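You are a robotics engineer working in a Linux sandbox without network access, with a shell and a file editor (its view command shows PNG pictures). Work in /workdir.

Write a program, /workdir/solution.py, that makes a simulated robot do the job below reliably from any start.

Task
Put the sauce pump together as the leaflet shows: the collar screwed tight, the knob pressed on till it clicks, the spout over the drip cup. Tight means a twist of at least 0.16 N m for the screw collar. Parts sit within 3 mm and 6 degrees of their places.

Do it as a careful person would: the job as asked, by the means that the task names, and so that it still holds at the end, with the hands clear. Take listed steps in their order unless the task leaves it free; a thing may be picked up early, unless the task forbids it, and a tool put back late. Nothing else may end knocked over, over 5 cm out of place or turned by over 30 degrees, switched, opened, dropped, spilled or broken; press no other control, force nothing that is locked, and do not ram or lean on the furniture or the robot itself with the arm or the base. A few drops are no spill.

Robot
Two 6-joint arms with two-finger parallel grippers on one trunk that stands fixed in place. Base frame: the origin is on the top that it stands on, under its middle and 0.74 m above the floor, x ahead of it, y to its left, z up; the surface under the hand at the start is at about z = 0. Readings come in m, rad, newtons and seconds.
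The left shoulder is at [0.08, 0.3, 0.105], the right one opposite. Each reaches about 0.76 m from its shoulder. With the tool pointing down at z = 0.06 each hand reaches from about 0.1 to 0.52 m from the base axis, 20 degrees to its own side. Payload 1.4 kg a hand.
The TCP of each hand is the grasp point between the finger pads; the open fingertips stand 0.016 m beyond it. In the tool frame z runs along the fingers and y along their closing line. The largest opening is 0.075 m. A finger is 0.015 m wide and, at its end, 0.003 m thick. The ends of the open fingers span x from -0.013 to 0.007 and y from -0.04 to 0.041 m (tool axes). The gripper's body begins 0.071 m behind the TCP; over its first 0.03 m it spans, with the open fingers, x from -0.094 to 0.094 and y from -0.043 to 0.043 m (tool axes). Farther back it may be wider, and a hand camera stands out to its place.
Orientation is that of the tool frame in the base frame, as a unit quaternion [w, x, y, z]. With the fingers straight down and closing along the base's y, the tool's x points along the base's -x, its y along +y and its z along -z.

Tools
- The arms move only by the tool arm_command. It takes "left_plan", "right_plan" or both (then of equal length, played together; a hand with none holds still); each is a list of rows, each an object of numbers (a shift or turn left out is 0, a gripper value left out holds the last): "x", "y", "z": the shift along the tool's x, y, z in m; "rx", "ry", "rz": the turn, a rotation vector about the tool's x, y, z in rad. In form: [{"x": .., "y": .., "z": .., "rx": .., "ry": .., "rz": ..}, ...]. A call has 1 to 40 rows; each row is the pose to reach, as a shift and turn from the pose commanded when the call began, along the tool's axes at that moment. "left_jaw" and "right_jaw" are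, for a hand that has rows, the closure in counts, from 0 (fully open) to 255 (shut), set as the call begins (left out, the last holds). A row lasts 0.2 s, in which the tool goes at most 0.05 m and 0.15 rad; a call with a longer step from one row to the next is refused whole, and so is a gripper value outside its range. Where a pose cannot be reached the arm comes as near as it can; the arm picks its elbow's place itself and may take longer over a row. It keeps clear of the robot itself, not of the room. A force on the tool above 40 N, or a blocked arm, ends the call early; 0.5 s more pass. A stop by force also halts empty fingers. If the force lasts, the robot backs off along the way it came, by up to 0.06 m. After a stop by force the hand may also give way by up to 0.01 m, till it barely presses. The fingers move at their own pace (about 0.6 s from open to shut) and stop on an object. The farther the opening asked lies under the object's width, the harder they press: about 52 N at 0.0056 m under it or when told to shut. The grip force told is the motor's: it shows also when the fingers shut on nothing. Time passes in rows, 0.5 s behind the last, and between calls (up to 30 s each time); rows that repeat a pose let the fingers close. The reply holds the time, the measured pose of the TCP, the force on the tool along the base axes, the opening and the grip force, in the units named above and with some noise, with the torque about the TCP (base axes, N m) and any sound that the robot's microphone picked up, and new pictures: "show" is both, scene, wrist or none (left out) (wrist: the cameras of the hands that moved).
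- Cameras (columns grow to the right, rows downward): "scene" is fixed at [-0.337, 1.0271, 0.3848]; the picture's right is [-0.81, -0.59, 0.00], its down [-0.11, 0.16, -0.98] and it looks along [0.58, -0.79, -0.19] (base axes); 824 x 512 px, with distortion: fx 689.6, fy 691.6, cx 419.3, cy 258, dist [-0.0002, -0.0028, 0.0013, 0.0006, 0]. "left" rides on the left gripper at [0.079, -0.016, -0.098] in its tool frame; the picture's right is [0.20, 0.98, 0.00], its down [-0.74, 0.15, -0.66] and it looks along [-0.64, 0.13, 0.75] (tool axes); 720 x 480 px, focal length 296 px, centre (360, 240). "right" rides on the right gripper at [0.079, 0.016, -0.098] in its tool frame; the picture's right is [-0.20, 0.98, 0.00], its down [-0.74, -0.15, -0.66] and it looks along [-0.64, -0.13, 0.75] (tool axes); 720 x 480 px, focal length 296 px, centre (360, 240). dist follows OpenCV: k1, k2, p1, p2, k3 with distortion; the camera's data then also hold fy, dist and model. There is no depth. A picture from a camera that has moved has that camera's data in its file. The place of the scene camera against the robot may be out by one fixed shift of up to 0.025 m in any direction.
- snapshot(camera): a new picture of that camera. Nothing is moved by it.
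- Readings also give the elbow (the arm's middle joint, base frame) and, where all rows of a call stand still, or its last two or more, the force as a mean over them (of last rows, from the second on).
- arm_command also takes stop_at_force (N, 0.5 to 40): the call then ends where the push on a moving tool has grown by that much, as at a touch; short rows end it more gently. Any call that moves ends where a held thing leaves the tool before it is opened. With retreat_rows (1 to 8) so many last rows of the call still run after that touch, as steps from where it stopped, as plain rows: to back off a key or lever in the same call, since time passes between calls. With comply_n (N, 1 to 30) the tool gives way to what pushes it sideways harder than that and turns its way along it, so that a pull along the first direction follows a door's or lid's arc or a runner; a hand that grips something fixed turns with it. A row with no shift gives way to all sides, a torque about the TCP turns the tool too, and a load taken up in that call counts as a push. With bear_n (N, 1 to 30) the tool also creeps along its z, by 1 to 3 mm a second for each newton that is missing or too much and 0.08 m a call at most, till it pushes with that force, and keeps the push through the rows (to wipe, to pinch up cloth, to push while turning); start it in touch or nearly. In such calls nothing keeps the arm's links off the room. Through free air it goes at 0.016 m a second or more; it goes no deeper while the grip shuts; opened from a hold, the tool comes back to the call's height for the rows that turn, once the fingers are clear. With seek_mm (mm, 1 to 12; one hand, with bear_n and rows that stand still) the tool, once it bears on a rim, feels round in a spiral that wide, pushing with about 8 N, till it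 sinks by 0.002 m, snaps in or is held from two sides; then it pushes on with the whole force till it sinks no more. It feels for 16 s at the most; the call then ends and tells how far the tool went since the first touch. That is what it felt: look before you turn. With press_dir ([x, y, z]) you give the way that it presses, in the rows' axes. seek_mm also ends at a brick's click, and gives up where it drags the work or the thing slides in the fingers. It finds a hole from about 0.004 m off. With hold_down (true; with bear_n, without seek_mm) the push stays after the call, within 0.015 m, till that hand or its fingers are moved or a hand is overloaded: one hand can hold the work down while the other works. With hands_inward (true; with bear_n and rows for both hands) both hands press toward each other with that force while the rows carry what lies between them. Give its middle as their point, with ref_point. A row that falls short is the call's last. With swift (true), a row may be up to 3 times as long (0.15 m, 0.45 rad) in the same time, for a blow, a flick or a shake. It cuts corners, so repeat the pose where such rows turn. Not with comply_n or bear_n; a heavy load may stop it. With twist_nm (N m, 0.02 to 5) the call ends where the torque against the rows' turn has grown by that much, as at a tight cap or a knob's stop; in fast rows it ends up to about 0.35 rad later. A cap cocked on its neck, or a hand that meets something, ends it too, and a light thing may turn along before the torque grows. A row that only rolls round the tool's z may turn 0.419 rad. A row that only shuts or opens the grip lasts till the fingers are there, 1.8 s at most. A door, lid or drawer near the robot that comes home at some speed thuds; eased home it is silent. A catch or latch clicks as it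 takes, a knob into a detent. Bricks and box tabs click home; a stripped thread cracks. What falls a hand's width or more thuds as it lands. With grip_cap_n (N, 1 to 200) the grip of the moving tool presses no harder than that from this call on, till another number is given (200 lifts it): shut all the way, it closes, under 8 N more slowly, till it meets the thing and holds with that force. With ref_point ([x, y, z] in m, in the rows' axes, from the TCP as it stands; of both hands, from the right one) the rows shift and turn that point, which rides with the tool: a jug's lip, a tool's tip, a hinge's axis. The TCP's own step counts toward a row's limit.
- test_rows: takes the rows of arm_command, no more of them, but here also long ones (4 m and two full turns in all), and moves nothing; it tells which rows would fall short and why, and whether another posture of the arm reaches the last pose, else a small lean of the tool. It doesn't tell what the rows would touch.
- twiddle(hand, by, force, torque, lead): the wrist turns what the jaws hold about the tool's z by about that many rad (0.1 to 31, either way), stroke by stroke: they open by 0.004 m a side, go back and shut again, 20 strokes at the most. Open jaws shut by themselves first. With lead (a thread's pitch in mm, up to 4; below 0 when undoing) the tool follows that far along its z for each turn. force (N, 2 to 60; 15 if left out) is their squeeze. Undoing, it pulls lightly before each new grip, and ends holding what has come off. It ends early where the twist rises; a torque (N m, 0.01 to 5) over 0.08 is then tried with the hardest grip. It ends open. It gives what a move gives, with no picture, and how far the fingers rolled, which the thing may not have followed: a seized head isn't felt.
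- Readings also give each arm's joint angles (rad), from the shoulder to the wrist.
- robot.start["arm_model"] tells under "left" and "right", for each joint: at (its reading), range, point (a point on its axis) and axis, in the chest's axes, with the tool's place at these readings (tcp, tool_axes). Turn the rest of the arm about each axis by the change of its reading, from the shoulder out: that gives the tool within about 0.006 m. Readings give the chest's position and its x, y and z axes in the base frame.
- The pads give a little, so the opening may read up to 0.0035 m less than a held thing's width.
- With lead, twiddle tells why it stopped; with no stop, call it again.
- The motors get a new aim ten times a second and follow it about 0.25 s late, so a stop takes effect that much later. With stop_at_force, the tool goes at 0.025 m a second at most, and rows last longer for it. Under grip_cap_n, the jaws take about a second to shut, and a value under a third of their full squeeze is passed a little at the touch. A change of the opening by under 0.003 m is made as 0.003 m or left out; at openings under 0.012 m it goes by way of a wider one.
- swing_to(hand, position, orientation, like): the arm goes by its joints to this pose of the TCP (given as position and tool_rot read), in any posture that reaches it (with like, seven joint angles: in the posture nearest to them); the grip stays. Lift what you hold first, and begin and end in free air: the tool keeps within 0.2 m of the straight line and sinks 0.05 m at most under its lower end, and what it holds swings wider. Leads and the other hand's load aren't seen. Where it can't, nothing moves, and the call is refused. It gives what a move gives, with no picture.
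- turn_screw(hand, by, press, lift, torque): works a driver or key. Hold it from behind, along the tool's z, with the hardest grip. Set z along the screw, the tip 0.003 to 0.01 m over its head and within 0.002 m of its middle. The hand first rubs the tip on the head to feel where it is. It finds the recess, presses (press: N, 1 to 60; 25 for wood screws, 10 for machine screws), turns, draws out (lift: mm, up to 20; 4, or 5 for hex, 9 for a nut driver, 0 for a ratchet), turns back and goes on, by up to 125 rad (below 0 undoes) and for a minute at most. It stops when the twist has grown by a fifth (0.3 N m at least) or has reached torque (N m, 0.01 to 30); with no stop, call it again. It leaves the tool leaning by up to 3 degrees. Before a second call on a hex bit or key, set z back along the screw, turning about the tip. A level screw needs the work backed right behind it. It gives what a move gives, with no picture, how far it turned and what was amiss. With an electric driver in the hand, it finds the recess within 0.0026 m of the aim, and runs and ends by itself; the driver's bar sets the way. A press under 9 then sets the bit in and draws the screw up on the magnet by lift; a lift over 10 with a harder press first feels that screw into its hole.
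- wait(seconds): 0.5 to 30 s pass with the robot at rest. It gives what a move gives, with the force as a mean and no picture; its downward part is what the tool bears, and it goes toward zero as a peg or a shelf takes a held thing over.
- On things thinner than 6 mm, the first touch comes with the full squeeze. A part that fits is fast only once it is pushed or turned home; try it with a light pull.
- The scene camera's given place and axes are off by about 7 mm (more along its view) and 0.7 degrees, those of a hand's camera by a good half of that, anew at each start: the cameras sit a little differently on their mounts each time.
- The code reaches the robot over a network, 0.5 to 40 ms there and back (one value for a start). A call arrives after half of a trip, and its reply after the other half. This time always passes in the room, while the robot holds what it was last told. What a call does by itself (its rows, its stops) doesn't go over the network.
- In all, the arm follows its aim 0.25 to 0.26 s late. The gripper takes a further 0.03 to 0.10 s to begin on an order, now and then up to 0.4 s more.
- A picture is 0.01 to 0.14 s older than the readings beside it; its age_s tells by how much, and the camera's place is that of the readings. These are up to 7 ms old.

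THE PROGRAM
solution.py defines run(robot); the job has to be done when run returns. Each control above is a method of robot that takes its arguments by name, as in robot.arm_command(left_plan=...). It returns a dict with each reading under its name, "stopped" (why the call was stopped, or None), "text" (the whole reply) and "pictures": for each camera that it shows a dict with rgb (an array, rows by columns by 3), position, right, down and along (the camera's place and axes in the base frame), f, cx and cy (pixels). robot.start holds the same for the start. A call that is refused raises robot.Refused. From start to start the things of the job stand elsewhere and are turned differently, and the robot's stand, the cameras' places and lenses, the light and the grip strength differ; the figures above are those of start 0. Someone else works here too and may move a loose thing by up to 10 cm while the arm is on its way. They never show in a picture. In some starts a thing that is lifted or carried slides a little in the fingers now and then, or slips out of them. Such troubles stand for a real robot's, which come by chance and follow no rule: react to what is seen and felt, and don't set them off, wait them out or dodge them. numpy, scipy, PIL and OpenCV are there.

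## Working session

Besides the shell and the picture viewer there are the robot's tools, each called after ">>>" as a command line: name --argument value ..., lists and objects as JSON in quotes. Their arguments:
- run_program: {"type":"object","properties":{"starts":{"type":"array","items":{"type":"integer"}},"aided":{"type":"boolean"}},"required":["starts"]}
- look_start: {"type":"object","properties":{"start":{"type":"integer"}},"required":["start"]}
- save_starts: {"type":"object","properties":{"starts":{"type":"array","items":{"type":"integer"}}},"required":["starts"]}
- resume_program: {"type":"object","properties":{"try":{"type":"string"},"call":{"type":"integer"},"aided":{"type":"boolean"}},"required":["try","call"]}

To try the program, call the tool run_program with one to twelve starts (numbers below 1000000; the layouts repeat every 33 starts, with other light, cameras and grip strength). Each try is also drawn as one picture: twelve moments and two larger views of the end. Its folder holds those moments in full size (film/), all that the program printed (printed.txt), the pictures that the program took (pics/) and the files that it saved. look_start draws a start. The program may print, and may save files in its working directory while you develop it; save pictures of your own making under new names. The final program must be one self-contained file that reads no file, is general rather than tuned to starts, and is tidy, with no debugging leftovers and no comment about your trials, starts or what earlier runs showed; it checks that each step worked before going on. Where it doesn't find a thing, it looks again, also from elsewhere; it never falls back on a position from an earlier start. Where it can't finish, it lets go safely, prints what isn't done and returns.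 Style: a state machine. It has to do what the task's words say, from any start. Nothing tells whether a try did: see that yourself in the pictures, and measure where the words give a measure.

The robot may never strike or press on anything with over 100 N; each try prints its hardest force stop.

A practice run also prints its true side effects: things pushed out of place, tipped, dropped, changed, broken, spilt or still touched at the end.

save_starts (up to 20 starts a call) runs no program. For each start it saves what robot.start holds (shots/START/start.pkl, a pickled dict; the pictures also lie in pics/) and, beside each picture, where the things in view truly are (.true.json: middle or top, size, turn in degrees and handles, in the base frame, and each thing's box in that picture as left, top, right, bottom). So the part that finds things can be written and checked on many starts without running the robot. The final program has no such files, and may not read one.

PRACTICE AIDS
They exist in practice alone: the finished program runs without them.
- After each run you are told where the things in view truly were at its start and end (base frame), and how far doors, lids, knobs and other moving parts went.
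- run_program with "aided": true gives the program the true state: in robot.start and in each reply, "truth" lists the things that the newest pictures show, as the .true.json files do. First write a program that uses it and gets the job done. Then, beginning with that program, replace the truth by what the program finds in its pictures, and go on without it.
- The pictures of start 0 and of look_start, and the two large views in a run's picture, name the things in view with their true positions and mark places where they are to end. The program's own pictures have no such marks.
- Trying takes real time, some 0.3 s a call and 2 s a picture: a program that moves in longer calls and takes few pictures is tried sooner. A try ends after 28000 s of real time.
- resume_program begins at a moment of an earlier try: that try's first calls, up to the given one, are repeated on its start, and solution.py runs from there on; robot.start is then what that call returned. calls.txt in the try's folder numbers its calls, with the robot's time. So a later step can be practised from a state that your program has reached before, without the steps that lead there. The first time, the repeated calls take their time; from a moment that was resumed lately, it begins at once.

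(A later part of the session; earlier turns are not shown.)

```bash
cd /workdir/dev; cat src/k_job.py
```

```text
# ---------------------------------------------------------------------------
# The job: a state machine. Each state is a method that returns the next one.
# ---------------------------------------------------------------------------

SURVEYS = [
    [(0, 0.25, 0.27, 28, 0), (-25, 0.25, 0.27, 28, 0), (-50, 0.25, 0.27, 28, 0), (-74, 0.24, 0.27, 28, 0),
     (-80, 0.3, 0.23, 22, -105), (-72, 0.22, 0.225, 18, -80), (-50, 0.22, 0.225, 18, -55),
     (-45, 0.28, 0.23, 22, 70), (-35, 0.33, 0.25, 30, 35, 12), (-28, 0.22, 0.225, 18, -85),
     (0, 0.22, 0.225, 18, -110), (-3, 0.28, 0.23, 22, -78), (-3, 0.22, 0.225, 18, -45)],
    [(18, 0.22, 0.225, 18, -80), (40, 0.22, 0.225, 18, -80), (65, 0.22, 0.225, 18, -80), (70, 0.23, 0.27, 28, 0),
     (45, 0.23, 0.27, 28, 0), (20, 0.25, 0.27, 28, 0), (-12, 0.3, 0.25, 28, -25), (-38, 0.3, 0.25, 28, -30),
     (-62, 0.3, 0.25, 28, -25), (-85, 0.27, 0.25, 28, -50), (-65, 0.28, 0.225, 20, 50), (-20, 0.25, 0.225, 20, 95),
     (5, 0.26, 0.225, 20, 60)],
]
FEELERS = [(0, 0, 0), (0, 0, 0), (1, 0, 0), (-1, 0, 0), (0, 1, 2), (0, -1, -2), (2, 0, -2), (-2, 0, 2)]
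STEEPEST = {"collar": 25 * DEG, "knob": 33 * DEG}
TIGHT = 0.26
MOST_TURNS = 6
TRIES = 14


class Job:
    def __init__(self, robot):
        self.hands = Hands(robot)
        self.belief, self.driver, self.room = self.hands.belief, self.hands.driver, self.hands.room
        self.bodies, self.planner = self.belief.bodies, Planner(self.belief, self.room)
        self.steps, self.faults, self.surveys, self.pictures = list(STEPS), [], 0, []
        self.plan = self.goal = self.free_force = None
        self.start_step()

    step = property(lambda self: self.steps[0])
    part = property(lambda self: self.bodies[self.step.name])
    arm = property(lambda self: self.plan.arm)

    def start_step(self):
        self.tries, self.misfits, self.fastenings, self.failed_plans = 0, 0, 0, []
        self.placed, self.twists, self.turned = False, [0.1], 0.0

    def run(self):
        rescues = {self.approach: self.back_away, self.grasp: self.back_away, self.lift: self.take_up,
                   self.carry: self.take_up, self.insert: self.take_up, self.take_up: self.take_up,
                   self.screw: self.release, self.regrip: self.release, self.press: self.release,
                   self.release: self.release, self.check: self.back_away, self.back_away: self.back_away,
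                   self.inspect: self.finish, self.give_up: self.finish, self.finish: None}
        state = self.begin
        while state is not None:
            print(f"{self.driver.reply['clock']:.0f} #{self.driver.robot.n} {state.__name__}")  # dbg
            try:
                state = state()
            except (Trouble, np.linalg.LinAlgError) as trouble:
                print(f"Trouble in '{state.__name__}'" + (f" with the {self.step.name}" if self.steps else ""), trouble, sep=": ")
                state = rescues.get(state, self.survey)
                self.tries += 3 if state == self.survey else 1
                if self.tries >= TRIES and state not in (None, self.finish):
                    state = self.give_up

    # Finding things

    def begin(self):
        for arm in self.belief.arms.values():
            self.hands.rise(arm)
        return self.survey

    def survey(self):
        """Look over the table, and find in the pictures what is not yet found."""
        for arm in self.belief.arms.values():
            for bearing, *entry in SURVEYS[self.surveys % len(SURVEYS)] if self.belief.held(arm) is None else ():
                q = ring_posture(arm, bearing + self.surveys // len(SURVEYS) * 7 % 22, *entry)
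                if self.hands.clear(arm, q[None], arm.opening, 0.015)[0]:
                    with contextlib.suppress(NoWay):
                        self.hands.travel(arm, q)
                        self.hands.look(arm)
                        self.pictures.append(self.hands.picture)
        if not self.surveys:
            self.belief.calibrate(self.pictures)
        self.surveys, self.pictures = self.surveys + 1, self.pictures[-40:]
        for body in self.hands.missing():
            self.belief.forget(body)
        search, base = Search(self.belief, self.pictures), self.bodies["base"]
        for body in self.bodies.values():
            if body.pose is None:
                search.find(body, *((base.world()[:2, 3], 0.55) if base.known() else (np.zeros(2), 1.0)))
        self.room.open_up()
        print("  missing", [body.name for body in self.bodies.values() if not body.known()])  # dbg
        return self.survey if self.surveys == 1 and len(self.belief.known()) < len(self.bodies) else self.resume

    def find_again(self):
        """Look for a thing that seems to have left its place, first round that place."""
        body, self.pictures, seen = self.hands.missing()[0], [], []
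        place, trusted = middle_of(body) * [1, 1, 0], body.doubts() < 2
        body.doubted.append(middle_of(body))
        for fits in self.hands.look_round(place + 0.02 * EZ, 0.12, 6, body):
            self.pictures.append(self.hands.picture)
            seen.append(fits[body].good)
            if trusted and seen == [True, True]:
                return self.resume
        body.pose = None
        search = Search(self.belief, self.pictures)
        for body.fallen in (True,) if body.fallen else (False, True):
            if search.find(body, place[:2], 0.2 if body.fallen else 0.16):
                print("  found", body.name, (middle_of(body) - place) / MM, middle_of(body) / MM, body.world()[:3, 2])  # dbg
                self.room.open_up()
                return self.resume
        return self.survey

    def resume(self):
        if self.hands.missing():
            return self.find_again
        if not (self.part.known() and self.bodies["base"].known()):
            self.part.fallen = self.bodies["base"].known()
            raise Trouble("it is not found" if self.bodies["base"].known() else "the base is not found")
        return self.carry if isinstance(self.part.carrier, Arm) else self.choose

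    # Taking a part

    def choose(self):
        """Pick the hand and the grip for the next part."""
        plans = self.planner.fastenings(self.step) if self.placed else self.planner.plans(self.step)
        self.pictures, self.misfits, self.hands.wariness = [], 0, WARINESS
        if not plans:
            self.part.misses = 2
            raise Trouble("no hand can bring it in")
        self.plan = min(plans, key=lambda plan: plan.cost + sum(map(plan.like, self.failed_plans)))
        print(f"  {self.step.name} {self.arm.side} cost {self.plan.cost:.1f} tilt {np.arccos(-self.grip()[2, 2]) / DEG:.0f} relay {self.plan.relay is not None}")  # dbg
        return self.approach

    def grip(self):
        return self.part.world() @ self.plan.twin @ self.plan.grip

    def standoff(self):
        return self.grip() @ pose(-STANDOFF * EZ)

    def lifted(self, tool):
        return shifted(tool, (self.step.rest if self.placed else self.planner.rise(self.step, self.part.world())) * EZ)

    def approach(self):
        """Look at the part from close by, then bring the open fingers before it."""
        arm, part, planned = self.arm, self.part, self.grip()
        self.hands.make_way(arm, self.standoff())
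        top = moved(part.world(), np.concatenate(part.shape.hulls))[:, 2].max()
        self.hands.come_near(arm, self.standoff(), self.grip()[:3, 2], self.plan.opening, part, top + 0.035)
        self.hands.watch(arm, part)
        if np.linalg.norm(step_between(planned, self.grip())[3:]) > 9 * DEG:
            raise Trouble("it is turned otherwise than it seemed")
        self.hands.align(arm, self.standoff, self.grip()[:3, 2], part, 1.3 * MM)
        if not self.driver.allows(arm, arm.joints_for(np.array([self.grip(), self.lifted(self.grip())]))):
            raise Trouble("the robot would not take it in this way")
        return self.grasp

    def grasp(self):
        """Bring the fingers round the part and shut them."""
        arm, part = self.arm, self.part
        self.hands.slide(arm, self.grip(), speed=0.05)
        for _ in range(3):
            self.hands.look(arm)
            miss = step_between(arm.world(), self.grip())
            print("   at grip", miss[:3] / MM, miss[3:] / DEG, self.hands.last)  # dbg
            if np.abs(miss[:3]).max() < 1.5 * MM:
                break
            self.hands.slide(arm, self.grip())
        self.driver.stay(arm, 3, opening=0.0, grip_cap_n=self.step.squeeze)
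        print(f"   opening {arm.opening / MM:.1f} of {self.plan.width / MM:.1f}", self.driver.reply[f"{arm.side}_grasp_force"])  # dbg
        if not -5 * MM < arm.opening - self.plan.width < 2.5 * MM:
            part.misses = 2
            raise Trouble("the fingers did not shut on it")
        self.belief.hand_over(part, arm)
        self.belief.centre(part, (self.plan.twin @ self.plan.grip)[:3, 3])
        if self.placed:
            self.goal = Goal(self.bodies[self.step.carrier], self.step.seat, self.plan.twin)
            return self.fastening()
        self.goal = None
        return self.lift

    def lift(self):
        self.hands.slide(self.arm, self.lifted(self.arm.world()), speed=0.05)
        self.hands.watch(self.arm, self.part)
        print("   held", step_between(inverse(self.plan.twin @ self.plan.grip), self.part.pose) / np.repeat([MM, DEG], 3), self.hands.last)  # dbg
        return self.carry

    # Putting it in

    def tool_for(self, height):
        return self.goal.place(height) @ inverse(self.part.pose)

    def hover(self):
        return self.tool_for(self.goal.gates[0] + HOVER)

    def height(self):
        return self.goal.height(self.part)

    def carry(self):
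        """Bring the part over its seat or, if that does not work from this grip, over a place to put it down."""
        arm, part = self.arm, self.part
        for put_down in (False, True):
            if put_down or self.misfits == 2:
                self.plan.relay = self.planner.spot(self.step, self.plan)
            goals = self.planner.goals(self.step, self.plan)
            for self.goal in (goals[2 * self.misfits:] + goals)[:4]:
                with contextlib.suppress(NoWay):
                    self.hands.make_way(arm, self.hover())
                    self.hands.come_near(arm, self.hover(), -EZ, None, self.goal.carrier or part)
                    self.hands.watch(arm, self.goal.carrier or part)
                    return self.insert
        self.goal = None
        raise Trouble("no way to its place")

    def lower(self, height, speed, straight=False):
        """Move the part to some height. Tells how hard it then bears on something."""
        arm = self.arm
        tool = shifted(arm.world(), (height - self.height()) * EZ) if straight else self.tool_for(height)
        try:
            self.hands.slide(arm, tool, NO_WRENCH, speed, stop_at_force=15)
        except Stopped as stop:
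            print("   ", stop)  # dbg
            return np.inf
        place, home = self.part.world(), self.goal.place(self.height())
        print(f"   to {height / MM:.1f}: {self.height() / MM:.1f}", (place - home)[:2, 3] / MM, turn_vector(place[:3, :3] @ home[:3, :3].T) / DEG, f"{self.driver.force(arm)[2] - self.free_force:.1f} N")  # dbg
        return np.inf if np.linalg.norm((place - home)[:2, 3]) > 4.5 * MM else self.driver.force(arm)[2] - self.free_force

    def sink(self, height, speed):
        """Lower the part in short steps until it is under some height or is borne. Tells whether it is far enough."""
        lowest, stalls = self.goal.floor - (15 * MM if self.goal.bears else MM), 0
        while self.height() > height and stalls < 2:
            before = self.height()
            force = self.lower(max(before - 4 * MM, lowest), speed, straight=True)
            stalls = 2 if force > 11 else (stalls + 1 + (force > 4.5)) * (before - self.height() < 1.2 * MM)
        entered = np.clip((self.goal.gates[-1] - self.goal.floor) / 2.5, 2.8 * MM, 6 * MM)
        return self.height() < max(height, self.goal.floor + entered)

    def descend(self):
        """Bring the part slowly through each narrow opening under it. Tells whether it has come all the way."""
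        arm, goal = self.arm, self.goal
        for gate in goal.gates[goal.gates < self.height()]:
            if gate == goal.gates[0]:
                self.hands.align(arm, self.hover, -EZ, self.part, 0.6 * MM)
                self.free_force = self.driver.force(arm)[2]
            elif self.lower(gate + 6 * MM, 0.015) > 11:
                return False
            else:
                self.hands.look(arm)
                self.lower(gate + 4 * MM, 0.008)
            self.lower(max(gate + 1.5 * MM, goal.floor), 0.005, straight=True)
            if not self.sink(max(gate - 2 * MM, goal.floor + MM), 0.003):
                return False
            self.hands.look(arm)
            print(f"   seen {self.height() / MM:.1f}", self.hands.last)  # dbg
            if gate == goal.gates[0] and gate > goal.floor + 14 * MM and not self.sink(gate - 8 * MM, 0.006):
                return False
        if self.height() > goal.floor + 8 * MM and self.lower(goal.floor + 4 * MM, 0.012) > 11:
            return False
        return self.sink(goal.floor + (-12 * MM if goal.bears else MM), 0.005)

    def insert(self):
        """Lower the part until it is borne or may be let go. Where it bears too early, try a little aside."""
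        arm, goal, self.driver.heard = self.arm, self.goal, ""
        sight = about(EZ, np.arctan2(*(self.part.world() - arm.camera_at(arm.joints()))[1::-1, 3]))
        for along, across, askew in FEELERS:
            goal.aside, goal.askew = sight @ [along, across, 0] * 0.9 * MM, askew * DEG
            if self.descend() or goal.carrier is None:
                self.placed = self.plan.relay is None and self.step.rest > 0
                upright_enough = self.placed and arm.world()[2, 2] < -np.cos(STEEPEST[self.step.name])
                return self.fastening() if upright_enough else self.release
            self.lower(goal.gates[goal.gates > self.height() - 8 * MM].min(initial=goal.gates[0]) + 9 * MM, 0.02, True)
            self.jolted()
            self.hands.wariness = min(self.hands.wariness + 0.08, 0.86) if self.hands.wariness >= WARINESS else self.hands.wariness
        self.misfits += 1
        raise Trouble("it does not go in")

    def fastening(self):
        return self.screw if self.step.name == "collar" else self.press

    def bear(self, tool, force, speed):
        """Go to a tool pose at whatever height the part allows, and push the part down with some force."""
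        arm = self.arm
        self.hands.slide(arm, shifted(tool, (arm.world() - tool)[2, 3] * EZ), push(-force * EZ, self.part.world()[:3, 3]), speed)

    def screw(self):
        """One stroke clockwise, in short turns after each of which the twist is read."""
        arm, part = self.arm, self.part
        end, other_end = self.planner.sweep(arm, part, self.plan.opening)
        start, axis, angle, wound = arm.world(), part.world(), 0.0, 0.0
        while not self.part.fast and angle > end:
            idle = min(np.percentile(self.twists, 30), 0.2)
            short = min(3 * DEG if self.twists[-1] > idle + 0.07 else 10 * DEG, angle - end)
            angle, self.turned = angle - short, self.turned + short
            self.bear(spun(start, axis, angle), 5, 0.08)
            self.twists.append(self.driver.twist(arm))
            wound += short * (self.twists[-1] > idle + 0.15)
            self.part.fast = min(self.twists[-2:]) > idle + TIGHT or self.twists[-1] > idle + 1.4 * TIGHT or wound > 45 * DEG
        self.bear(arm.world(), 0, 0.05)
        self.hands.look(arm)
        print(f"   {self.turned / DEG:.0f} deg, z {self.height() / MM:.1f}", np.array(self.twists[-int(-angle / (7 * DEG)) - 4:]), self.hands.last)  # dbg
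        if self.part.fast and self.height() > 3.5 * MM:
            self.part.fast = False
            for angle in np.arange(angle, other_end, 20 * DEG):
                self.bear(spun(start, axis, angle), 3, 0.08)
            raise Trouble("it has jammed on its thread")
        if self.turned > MOST_TURNS * 2 * np.pi:
            self.turned = 0.0
            raise Trouble("its thread does not take")
        return self.release if self.part.fast else self.regrip

    def regrip(self):
        """Let go of the collar and turn the hand back round it."""
        arm, part = self.arm, self.part
        self.let_go(upright(0, 0, self.height(), yaw_of(inverse(self.goal.home()) @ part.world())), 1.0)
        back = self.planner.sweep(arm, part, arm.opening)[1]
        self.driver.follow(arm, arm.joints_for(spun(arm.world(), part.world(), np.linspace(0, back, 12)[1:])), 0.8)
        self.plan.twin = upright(0, 0, 0, back) @ self.plan.twin
        return self.grasp

    def press(self):
        """Push the knob down ever harder until it clicks, then ease off."""
        arm, start, force = self.arm, self.arm.world(), 2
        while not self.clicked() and force < 34:
            before = self.height()
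            self.bear(start, force, 0.02)
            place, home = self.part.world(), self.goal.place(self.height())  # dbg
            print(f"   press {force} z {self.height() / MM:.1f}", (place - home)[:2, 3] / MM, turn_vector(place[:3, :3] @ home[:3, :3].T) / DEG, self.driver.force(arm), self.driver.heard)  # dbg
            force += 2 * (before - self.height() < 0.6 * MM)
        for force in np.arange(force - 4, 0, -4):
            self.bear(start, force, 0.02)
        self.hands.slide(arm, shifted(start, -self.step.rest * self.clicked() * EZ), NO_WRENCH, 0.015)
        return self.release

    def clicked(self):
        return any(sound in self.driver.heard for sound in ("snap", "click"))

    def jolted(self):
        """What is put together has been touched, and may have moved."""
        self.belief.loosen(self.bodies["base"], spread([0.7, 0.7, 0.02], [0.02, 0.02, 0.4]))
        for step in STEPS[:len(STEPS) - len(self.steps)]:
            self.belief.jolted(self.bodies[step.name], step.seat, step.play)

    def let_go(self, over_seat, vagueness=0.0):
        """Open the fingers; the part is then taken to be on its seat, or so far over it."""
        self.hands.slide(self.arm, self.arm.world(), NO_WRENCH)
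        self.hands.open(self.arm, self.plan.width, self.plan.opening)
        self.jolted()
        self.belief.put(self.part, self.goal.carrier, self.goal.seat @ over_seat,
                        self.step.play + spread([0, 0, vagueness], 0))

    def release(self):
        self.part.fast = self.part.fast or (self.placed and self.part.name == "knob" and self.clicked())
        if self.part.carrier is self.arm:
            loose = self.placed and not self.part.fast
            self.let_go(pose(self.height() * loose * EZ), 1.0 * loose)
        self.hands.back_out(self.arm)
        return self.check

    # Checking

    def off_seat(self, body, seat):
        """Whether a part is farther from its seat than its play explains."""
        miss = np.abs(step_between(seat, body.pose))
        return (miss > np.r_[[3.5 * MM] * 3, [6 * DEG] * 2, 6 * DEG if body.kind.period else np.inf]).any()

    def seen_on_seat(self):
        """Whether the part shows on its seat; the ball and the spring show only down the barrel."""
        part = self.part
        seen = self.hands.look(self.arm, part)[part].good
        print("   seated", step_between(self.goal.seat, part.pose) / np.repeat([MM, DEG], 3), self.hands.last, self.driver.heard)  # dbg
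        if part.name in ("ball", "spring") and not seen:
            shares = self.hands.colours_in(self.bodies["barrel"])
            print("   peek", shares and {k: round(float(v), 2) for k, v in shares.items()}, self.hands.last)  # dbg
            return shares is None or (shares["red"] > 0.05 if part.name == "ball" else shares["grey"] + shares["pale"] > 0.01)
        return seen or self.part.fast or any(fits[part].quality > 0.15 and fits[part].count > 30
                                        for fits in self.hands.look_round(middle_of(part), 0.03, 4, part))

    def check(self):
        """See that the part is where it was to go."""
        part, goal = self.part, self.goal
        if self.plan.relay is not None:
            self.hands.watch(self.arm, part)
            self.tries += 1
            return self.choose if self.tries < TRIES else self.give_up
        if not self.seen_on_seat():
            self.lose()
            raise Trouble("it is not on its seat")
        loose = self.placed and not self.part.fast
        if not self.part.fast and self.off_seat(part, shifted(goal.seat, loose * np.clip(self.height(), 0, self.step.rest) * EZ)):
            self.placed = False
            raise Trouble("it does not sit right")
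        self.fastenings += loose
        if not loose or self.fastenings > 3:
            print(f"The {part.name} is on, but it does not get fast." if loose else f"The {part.name} is in place.")
            self.faults += [part.name] * loose
            self.steps.pop(0)
            self.start_step()
        if self.steps and self.step.name == STOP: return None  # dbg
        return self.resume if self.steps else self.inspect

    def inspect(self):
        """A last look at the whole pump."""
        bodies = [self.bodies[step.name] for step in STEPS]
        for body in bodies:
            body.misses = 0
        for _ in self.hands.look_round(middle_of(self.bodies["lid"]), 0.08, 3):
            print("   ", self.hands.last)  # dbg
        for step, body in zip(STEPS, bodies):
            print("   ", body.name, step_between(step.seat, body.pose) / np.repeat([MM, DEG], 3))  # dbg
            if not body.fast and (body.misses >= 3 or self.off_seat(body, step.seat)):
                print(f"The {body.name} no longer sits right.")
                self.faults.append(body.name)
        return self.finish

    # Getting out of trouble

    def lose(self):
        """The part has fallen, and may lie on its side."""
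        self.belief.hand_over(self.part, None)
        self.part.misses, self.part.fallen, self.placed = 2, True, False

    def back_away(self):
        """Take the empty hand away from the part, which is then tried in another way."""
        if self.arm.opening < self.plan.opening - 4 * MM:
            self.hands.open(self.arm, self.plan.width, self.plan.opening)
        self.hands.back_out(self.arm)
        self.failed_plans.append(self.plan)
        return self.resume

    def take_up(self):
        """Lift the part clear and see how it lies in the fingers; if it has left them, look for it."""
        arm = self.arm
        self.driver.stay(arm, 2)
        if arm.opening < EMPTY:
            self.lose()
            return self.back_away
        over_goal = self.goal is not None and np.linalg.norm((self.part.world() - self.goal.place(0))[:2, 3]) < 0.03
        self.hands.shift(arm, (0.03 + (max(self.goal.gates[0] - self.height(), 0) if over_goal else 0)) * EZ)
        if over_goal:
            self.jolted()
        self.driver.pin(arm)
        self.hands.examine(arm)
        return self.resume

    def give_up(self):
        """Put down what a hand holds, on whatever is under it."""
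        if self.steps and isinstance(self.part.carrier, Arm):
            with contextlib.suppress(Trouble):
                down = moved(self.part.world(), np.concatenate(self.part.shape.hulls))[:, 2].min()
                self.hands.shift(self.arm, -down * EZ, 0.02, wrench=NO_WRENCH, stop_at_force=10)
            self.hands.open(self.arm, self.plan.width, self.plan.opening)
            self.belief.hand_over(self.part, None)
            self.hands.back_out(self.arm)
        return self.finish

    def finish(self):
        """Say how far the job has got, and take the hands away."""
        undone = self.faults + [step.name for step in self.steps]
        print("Not done: " + ", ".join(undone) if undone else "The pump is put together.")
        for arm in self.belief.arms.values():
            self.hands.park(arm)
        return None


def run(robot):
    Job(robot).run()
```

```bash
cd /workdir/dev; cat src/g_driver.py src/h_room.py; cat src/hooks.py 2>/dev/null | head -5; cat hooks.py devrun.py
```

```text
# ---------------------------------------------------------------------------
# Driver: turns true joint angles into the robot's rows.
# ---------------------------------------------------------------------------

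STIFFNESS = np.array([380.0, 380.0, 380.0, 10.0, 10.0, 10.0])
LATE_ROWS = np.array([0, 0, 0, 0.6, 0.6, 0.6])
FRICTION = np.array([0.8, 2.8, 1.8, 9.0, 8.0, 9.0]) * 1e-3
WIDEST = 0.075
AIM_RANGE = JOINT_LOW + 0.002, JOINT_HIGH - 0.002


class Trouble(Exception):
    """A step cannot go on as planned."""


class NoWay(Trouble):
    """There is no clear way to a posture; nothing has moved."""


class Stopped(Trouble):
    """The robot has ended a motion early."""


class Driver:
    def __init__(self, robot, belief):
        self.robot, self.belief, self.reply, self.heard = robot, belief, robot.start, ""

    def call(self, arm, name, **arguments):
        before = arm.reading
        try:
            self.reply = getattr(self.robot, name)(**arguments)
        except self.robot.Refused as refusal:
            raise Trouble(f"refused: {refusal}") from None
        for each in self.belief.arms.values():
            each.read(self.reply)
        travel = np.abs(arm.reading - before).max()
        self.belief.stirred(arm, travel, 0.9 * np.exp(-travel / 0.3))
        return self.reply

    @staticmethod
    def rows(arm, aims):
        """Rows through some aims; a turn that passes half a circle goes on without a jump."""
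        here, steps = arm.chain.forward(arm.aim), [np.zeros(6)]
        for tool in arm.chain.forward(np.array(aims)):
            steps.append(step_between(here, tool))
            if np.linalg.norm(steps[-1][3:] - steps[-2][3:]) > np.pi:
                steps[-1][3:] -= 2 * np.pi * unit(steps[-1][3:])
        return [dict(zip(("x", "y", "z", "rx", "ry", "rz"), map(float, step))) for step in steps[1:]]

    def play(self, arm, aims, opening=None, **options):
        """One row for each aim. Raises Stopped where the robot stops or falls short."""
        if opening is not None:
            options[f"{arm.side}_jaw"] = int(round(255 * np.clip(1 - opening / WIDEST, 0, 1)))
        aims = np.clip(aims, *AIM_RANGE)
        while len(aims):
            turns = np.abs(aims[:40] - arm.aim) @ [1, 0, 0, 1, 1, 1]
            count = max(np.cumprod(turns < 3.0).sum(), 1)
            some, aims = aims[:count], aims[count:]
            reply = self.call(arm, "arm_command", **{f"{arm.side}_plan": self.rows(arm, some)}, **options)
            self.heard += str(reply.get("heard") or "")
            arm.aim = some[-1]
            if reply["stopped"] or "out of reach" in reply["text"]:
                arm.aim, arm.aim_known, arm.sides = arm.reading, False, np.zeros(6)
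                raise Stopped(reply["stopped"] or "out of reach")

    @staticmethod
    def paced(arm, corners, pace):
        """Aims from the present one through some corners, starting and ending gently."""
        corners = np.array([arm.aim, *corners])
        fine = np.concatenate([corners[:1]] + [np.linspace(a, b, 13)[1:] for a, b in zip(corners, corners[1:])])
        tools = arm.chain.forward(fine)
        shifts = np.linalg.norm(np.diff(tools[:, :3, 3], axis=0), axis=1) / 0.042
        turns = np.linalg.norm(turn_vector(np.swapaxes(tools[:-1, :3, :3], 1, 2) @ tools[1:, :3, :3]), axis=1) / 0.13
        way = np.r_[0, np.cumsum(np.maximum(shifts, turns) / pace + 1e-9)]
        speeds = np.ones(int(way[-1] + 1.9))
        speeds[0] = speeds[-1] = 0.55
        marks = np.cumsum(speeds) * way[-1] / speeds.sum()
        return list(np.array([np.interp(marks, way, column) for column in fine.T]).T)

    @staticmethod
    def aims(arm, postures, wrench=np.zeros(6)):
        """Aims that bring the joints through some postures and bear a wrench, and the ways they last turn."""
        if not np.isfinite(postures).all():
            raise Trouble("out of reach")
        aims, sides, here = [], arm.sides, arm.joints()
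        for q in postures:
            turning = np.abs(q - here) > 2e-3
            sides, here = np.where(turning, np.sign(q - here), sides), np.where(turning, q, here)
            torques = arm.chain.twists(q).T @ wrench
            aims.append(q - arm.joints() + arm.reading + arm.sag + sides * FRICTION + torques / STIFFNESS)
        return aims, sides

    def follow(self, arm, postures, pace=1.0, wrench=None, pause=False, **options):
        """Go through some postures: in free air, where the sag is learnt anew, or else with a wrench.

        With pause, the arm comes to rest before the small step to the last posture.
        """
        aims, arm.sides = self.aims(arm, postures, np.zeros(6) if wrench is None else wrench)
        path = self.paced(arm, aims[:-1], pace) + [aims[-2]] * 2 + [(aims[-2] + aims[-1]) / 2] if pause else \
            self.paced(arm, aims, pace)
        path = np.array([arm.aim] + path + [aims[-1]] * 3)
        if pace < 0.5:
            path += LATE_ROWS * np.gradient(path, axis=0)
        self.play(arm, path[1:], **options)
        if wrench is None:
            arm.sag = arm.aim - arm.reading - arm.sides * FRICTION

    def force(self, arm):
        return np.array(self.reply.get(f"{arm.side}_mean force", self.reply[f"{arm.side}_wrist_force"]))

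    def twist(self, arm):
        return self.reply[f"{arm.side}_ft_torque"][2]

    def stay(self, arm, count, **options):
        self.play(arm, [arm.aim] * count, **options)

    def pin(self, arm):
        """In free air, make sure that the robot aims where this program thinks it does."""
        if not arm.aim_known:
            tool = arm.chain.forward(arm.aim)
            x, y, z, w = map(float, Rotation.from_matrix(tool[:3, :3]).as_quat())
            with contextlib.suppress(Trouble):
                reply = self.call(arm, "swing_to", hand=arm.side, position=tool[:3, 3].tolist(),
                                  orientation=[w, x, y, z])
                arm.aim_known = not reply["stopped"]

    def allows(self, arm, postures):
        """Whether the robot itself would go through these postures."""
        aims = np.clip(self.paced(arm, self.aims(arm, postures)[0], 2.0), *AIM_RANGE)
        rows = self.rows(arm, aims[::-1][::len(aims) // 40 + 1][::-1])
        try:
            return "fall short" not in self.robot.test_rows(**{f"{arm.side}_plan": rows})["text"]
        except self.robot.Refused:
            return False

    def picture(self, arm):
        return Picture(self.robot.snapshot(camera=arm.side)["pictures"][arm.side], arm)


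# ---------------------------------------------------------------------------
# Room: what the arms must keep clear of, and routes between two postures.
# ---------------------------------------------------------------------------

MARGIN = 22 * MM
AROUND_THINGS = 0.17
FINGER_BALLS = np.array([(x, radius + aside, z, radius) for z, radius, aside, xs in (
    (14.7, 1.5, 0, (-6, 0, 5.8)), (8, 2, 0, (-8, -1, 5)), (0, 2.5, 0, (-13, -4, 5)), (-9, 3.5, 0, (-19, -7, 4)),
    (-20, 5.5, 0, (-27, -12, 3)), (-33, 8, 0, (-40, -20, 1)), (-48, 12, 1, (-58, -30, -2)), (-60, 11, 3, (-85,)))
    for x in xs]) * MM
PALM_BALLS = np.array([(x, y, -76, 14) for x in (-84, -57, -30, -3) for y in (-54, -18, 0, 18, 54)]
                      + [(-45, 0, -108, 40), (15, 0, -112, 16), (45, -8, -112, 14), (82, -16, -112, 21)]) * MM
LINK_BALLS = [(link, np.array([x, 0, z]) * MM, radius * MM) for link, x, z, radius in (
    (0, 2, -76, 50), (0, 15, -10, 52), (1, 20, 48, 45), (1, 20, 125, 40), (1, 20, 190, 45), (1, 20, 264, 52),
    (2, 70, 310, 50), (2, 135, 324, 38), (2, 200, 324, 38), (2, 265, 324, 48), (3, 339, 360, 46), (4, 355, 324, 44))]


def outward(arm, point):
    return np.arctan2(*(point - arm.chain.root)[1::-1])


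def ring_posture(arm, bearing, radius, height, tilt, roll=0.0, lean=0.0):
    """A posture round the arm's own foot; angles are in degrees and mirrored for the right arm."""
    bearing, roll, lean = arm.chain.sign * DEG * np.array([bearing, roll, lean])
    rotation = tool_rotation(bearing, tilt * DEG) @ about(EX, lean) @ about(EZ, roll)
    place = arm.chain.root * [1, 1, 0] + [radius * np.cos(bearing), radius * np.sin(bearing), height]
    return arm.joints_for(pose(place, rotation))


def apart(a, a_radii, b, b_radii, least=-1.0):
    """The clearance between sets of balls, as far as they are over some size."""
    a, a_radii, b, b_radii = (a[:, a_radii > least], a_radii[a_radii > least],
                              b[:, b_radii > least], b_radii[b_radii > least])
    squares = (a ** 2).sum(2)[..., None] + (b ** 2).sum(2)[:, None] - 2 * a @ np.swapaxes(b, 1, 2)
    return (np.sqrt(np.abs(squares)) - a_radii[:, None] - b_radii).min((1, 2))


@functools.lru_cache(maxsize=None)
def load_balls(shape):
    balls = np.r_[np.c_[shape.points, np.abs(shape.radii)], np.pad(np.concatenate(shape.hulls), ((0, 0), (0, 1)))]
    balls = balls[np.argsort(-np.linalg.norm(balls[:, :3] - shape.middle, axis=1) - balls[:, 3])]
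    return balls[np.unique(np.floor(balls[:, :3] / (shape.reach / 2.5)), axis=0, return_index=True)[1]]


class Room:
    """Walls are not seen: the arms keep to where the robot stands and where things of the job are."""

    def __init__(self, belief):
        self.belief = belief
        self.ground = [(x, y) for x in (-0.25, 0.5) for y in (-0.41, 0.41)]
        for arm in belief.arms.values():
            centres, radii = self.balls(arm, arm.joints()[None], arm.opening)
            for centre, radius in zip(centres[0], radii):
                self.widen(centre, radius)

    def widen(self, centre, radius):
        points = np.r_[self.ground, centre[:2] + radius * about(EZ, np.arange(8) * np.pi / 4)[:, :2, 0]]
        hull = ConvexHull(points)
        self.ground, self.fence = points[hull.vertices], hull.equations

    def open_up(self):
        for body in self.belief.known():
            if body.name != "leaflet":
                self.widen(moved(body.world(), body.shape.middle[None])[0], AROUND_THINGS)

    @staticmethod
    def hand_balls(arm, opening):
        fingers = FINGER_BALLS + [0, opening / 2, 0, 0]
        return np.r_[fingers, fingers * [1, -1, 1, 1], PALM_BALLS * [1, arm.chain.sign, 1, 1]]

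    def balls(self, arm, q, opening, load=None):
        """The balls that make up an arm in some postures: its links, its hand and its load."""
        links, hand = [arm.foot() @ link for link in arm.chain.links(q)], self.hand_balls(arm, opening)
        if load is not None:
            balls = load_balls(load.shape)
            hand = np.r_[hand, np.c_[moved(load.pose, balls[:, :3]), balls[:, 3]]]
        centres = [moved(links[link], (arm.chain.root + centre)[None]) for link, centre, _ in LINK_BALLS]
        return (np.concatenate(centres + [moved(links[-1] @ arm.chain.tool, hand[:, :3])], axis=1),
                np.r_[[radius for _, _, radius in LINK_BALLS], hand[:, 3]])

    @staticmethod
    def gap(centres, radii, shape, place):
        """The clearance between a shape and each set of balls, as far as it is under 40 mm."""
        local = moved(inverse(place), centres.reshape(-1, 3)).reshape(centres.shape)
        gaps = np.maximum(shape.low - local, local - shape.high).max(2) - radii
        rows, columns = np.nonzero(gaps < 0.04)
        for first in range(0, len(rows), 8000):
            some = rows[first:first + 8000], columns[first:first + 8000]
            gaps[some] = np.maximum(gaps[some], shape.distance(local[some]) - radii[some[1]])
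        return gaps.min(1)

    def clearances(self, arm, q, opening, load=None, near=(), without=(), alone=False):
        """For each posture, the clearance from the table and the near things, and that from all else."""
        if len(q) > 600:
            return np.concatenate([self.clearances(arm, q[k:k + 600], opening, load, near, without, alone)
                                   for k in range(0, len(q), 600)], axis=1)
        all_centres, all_radii = self.balls(arm, q, opening, load)
        centres, radii, hand = all_centres[:, 5:], all_radii[5:], slice(len(LINK_BALLS), None)
        close = (centres[..., 2] - radii).min(1)
        far = np.minimum(MARGIN - ((centres[..., :2] @ self.fence[:, :2].T + self.fence[:, 2]).max(2) + radii).max(1),
                         self.gap(centres, radii, TRUNK, np.eye(4)))
        for body in self.belief.known():
            if not body.rests_on(arm) and body not in without:
                gaps = self.gap(centres, radii, body.shape, body.world())
                close, far = (np.minimum(close, gaps), far) if body in near else (close, np.minimum(far, gaps))
        far = np.minimum(far, apart(all_centres[:, hand], all_radii[hand], all_centres[:, :5], all_radii[:5] - 2 * MM))
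        other = self.belief.other(arm)
        others, other_radii = self.balls(other, other.joints()[None], other.opening, self.belief.held(other))
        some = slice(2 if alone else None)
        return np.array([close, np.minimum(far, apart(centres, radii, others[:, some], other_radii[some], 5 * MM))])

    def raised(self, arm, q):
        """Postures above this one, leant outward or drawn in as far as the height needs."""
        tool, high = arm.tool_at(q), ring_posture(arm, 0, 0.25, 0.28, 30)
        way = about(EZ, outward(arm, tool[:3, 3]))
        tools = np.array([pose(tool[:3, 3] + way @ [-back, 0, up], turn(-lean * DEG * way[:, 1]) @ tool[:3, :3])
                          for up, lean in ((0.025, 0), (0.03, 8), (0.06, 0), (0.06, 15), (0.1, 10), (0.1, 25),
                                           (0.15, 20), (0.15, 35), (0.2, 40)) for back in (-0.06, 0, 0.05, 0.12)])
        blends = [q + part * (high - q) * [0, 1, 1, 1, 1, 0] for part in (0.3, 0.6, 1)]
        postures = np.r_[q[None], arm.joints_for(tools), blends]
        return postures[np.r_[True, arm.ease(postures[1:]) > 0.03]]

    def routes(self, arm, goal, opening):
        """Ways to a posture, each as the postures to pass; the short and clear ones come first."""
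        start, load = arm.joints(), self.belief.held(arm)
        ends = np.array([start, goal])
        end_places, end_gaps = arm.tool_at(ends)[:, :3, 3], self.clearances(arm, ends, opening, load).min(0)

        def lack(a, b):
            count = int(np.max(np.abs(b - a) @ [0.4, 0.4, 0.4, 0.25, 0.2, 0.12]) / 0.025) + 3
            q = (a[:, None] + np.linspace(0, 1, count)[:, None] * (b - a)[:, None]).reshape(-1, 6)
            away = np.linalg.norm(arm.tool_at(q)[:, None, :3, 3] - end_places, axis=2)
            need = np.minimum((end_gaps - MM + 0.3 * away).min(1), MARGIN)
            return (need - self.clearances(arm, q, opening, load).min(0)).reshape(len(a), -1).max(1).clip(0)

        def length(a, b):
            return np.linalg.norm((b - a) * [1, 1, 1, 0.6, 0.6, 0.3], axis=-1)

        if not lack(ends[:1], ends[1:])[0]:
            yield [goal]
        stops = []
        for end in ends:
            postures = self.raised(arm, end)
            stops.append((postures, lack(np.tile(end, (len(postures), 1)), postures)))
        (firsts, first_lack), (lasts, last_lack) = stops
        i, j = np.indices((len(firsts), len(lasts))).reshape(2, -1)
        lacks = np.maximum(first_lack[i], last_lack[j])
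        lengths = 1.2 * (length(start, firsts[i]) + length(lasts[j], goal)) + length(firsts[i], lasts[j])
        order, fair = np.argsort(lengths + 300 * lacks), []
        for some in (order[:20], order[20:100], order[100:500:5]):
            if len(some):
                lacks[some] = np.maximum(lacks[some], lack(firsts[i[some]], lasts[j[some]]))
                yield from ([firsts[i[k]], lasts[j[k]], goal] for k in some[lacks[some] == 0][:4])
                fair += [k for k in some if 0 < lacks[k] < 0.5 * MARGIN]
        yield from ([firsts[i[k]], lasts[j[k]], goal] for k in sorted(fair, key=lambda k: lacks[k])[:4])


import pickle as _pk, time as _time, traceback as _tb, resource as _rs
np.set_printoptions(precision=2,suppress=True,linewidth=170)
cv2.setNumThreads(1)
def _strip(r):
    r=dict(r);r['pictures']={k:{a:b for a,b in p.items() if a!='rgb'} for k,p in r.get('pictures',{}).items()};return r
class Recorder:
    def __init__(s,robot):
        s._r=robot;s.start=robot.start;s.Refused=robot.Refused;s.f=open('log.pkl','wb');s.n=0;s.truth={};s._put('start',{},robot.start)
    def _put(s,name,k,r):
        _pk.dump((name,k,_strip(r)),s.f);s.f.flush()
        for t in r.get('truth') or []: s.truth[t['name'].split()[-1]]=t
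    def __getattr__(s,name):
        def f(**k):
            r=getattr(s._r,name)(**k);s.n+=1;s._put(name,k,r);return r
        return f
import builtins as _b
_df=open('dbg.txt','w');_said=[]
def print(*a,**k):
    k.pop('file',None);_b.print(*a,**k,file=_df);_df.flush()
    t=k.get('sep',' ').join(map(str,a))
    if t.startswith(('Trouble','Not done','The pump')) or 'no longer' in t: _said.append(t.replace("Trouble in ","").replace(" with the","").replace("'",""))
import os as _os
def _state(B):
    cov,err,bodies=B.saved()
    return (cov.astype(np.float32),err,[(getattr(c,'name',None) or getattr(c,'side',None),p) for c,p in bodies],
            [(a.reading,a.opening,a.aim,a.sag,a.sides) for a in B.arms.values()])
def _job(robot):
    rec=Recorder(robot);lf=open('looks.pkl','wb');sf=open('states.pkl','wb');old=None
    if _os.path.exists('/workdir/dev/resume.txt'):
        run,call=open('/workdir/dev/resume.txt').read().split();f=open(f'/workdir/runs/{run}/states.pkl','rb')
        while old is None or old['n']!=int(call): old=_pk.load(f)
        first=_pk.load(open(f'/workdir/runs/{run}/log.pkl','rb'))[2];now=robot.start
        for p in first['pictures'].values(): p['rgb']=np.zeros((480,720,3),np.uint8)
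        rec.start=first;rec.f.seek(0);rec.f.truncate();rec._put('start',{},first)
    job=Job(rec);H=job.hands;B=job.belief;look=H.look;choose=job.choose
    def _look(arm,*wanted):
        before=_state(B);fits=look(arm,*wanted);after=_state(B)
        _pk.dump((rec.n,arm.side,[w.name for w in wanted],before,(None,)+after[1:]),lf);lf.flush();return fits
    H.look=_look
    def _choose():
        _pk.dump(dict(n=rec.n,B=_state(B),cov=B.covariance,steps=len(job.steps),ground=job.room.ground,fence=job.room.fence,lie=[b.fallen for b in B.bodies.values()],
                      j={k:getattr(job,k) for k in ('placed','surveys','tries','fastenings','faults')}),sf);sf.flush();return choose()
    _choose.__name__='choose';job.choose=_choose
    if old:
        _,err,bodies,arms=old['B'];B.restore((old['cov'],err,[(B.bodies.get(c) or B.arms.get(c),p) for c,p in bodies]))
        for a,x in zip(B.arms.values(),arms): a.reading,a.opening,a.aim,a.sag,a.sides=x;a.aim_known=True
        for b,x in zip(B.bodies.values(),old['lie']): b.fallen=x
        job.steps=list(STEPS[-old['steps']:]);job.room.ground,job.room.fence=old['ground'],old['fence'];job.__dict__.update(old['j'])
        job.begin=job.resume;B.bodies['collar'].fast=len(job.steps)<4;B.bodies['knob'].fast=len(job.steps)<2
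    return job
def _drops(job):
    """practice only: let go of chosen parts in mid carry"""
    start=_os.getcwd().split('start')[-1];todo=[]
    if _os.path.exists('/workdir/dev/drops.txt'):
        todo=next((l.split()[1:] for l in open('/workdir/dev/drops.txt') if l.split()[:1]==[start]),[])
    D=job.driver;play=D.play;gone=[0.0]
    def _play(arm,aims,opening=None,**o):
        load=job.belief.held(arm)
        if load is None: gone[0]=0.0
        elif load.name in todo and job.goal is not None and not job.placed and not o:
            way=gone[0]+np.cumsum(np.linalg.norm(np.diff(arm.chain.forward(np.array([arm.aim,*aims]))[:,:3,3],axis=0),axis=1));gone[0]=way[-1]
            k=int(np.argmax(way>0.11))
            if way[-1]>0.11:
                todo.remove(load.name)
                if k: play(arm,aims[:k])
                print('   TEST DROP',load.name,middle_of(load)/MM);_said.append('DROP '+load.name)
                play(arm,aims[k:k+2],min(arm.opening+0.012,WIDEST));play(arm,[arm.aim]*4,0.0)
                raise Stopped('test drop')
        return play(arm,aims,opening,**o)
    D.play=_play
STOP=None
def run(robot):
    t=_time.process_time();job=None
    try: job=_job(robot);_drops(job);job.run()
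    except Exception: _tb.print_exc(file=_df);_df.flush();_said.append('CRASH '+_tb.format_exc()[-200:])
    _b.print(' | '.join(k for k,_ in itertools.groupby(_said))[-700:],'(cpu %.0f s, %d MB, %d calls)'%(_time.process_time()-t,_rs.getrusage(0).ru_maxrss//1024,job.driver.robot.n))
```

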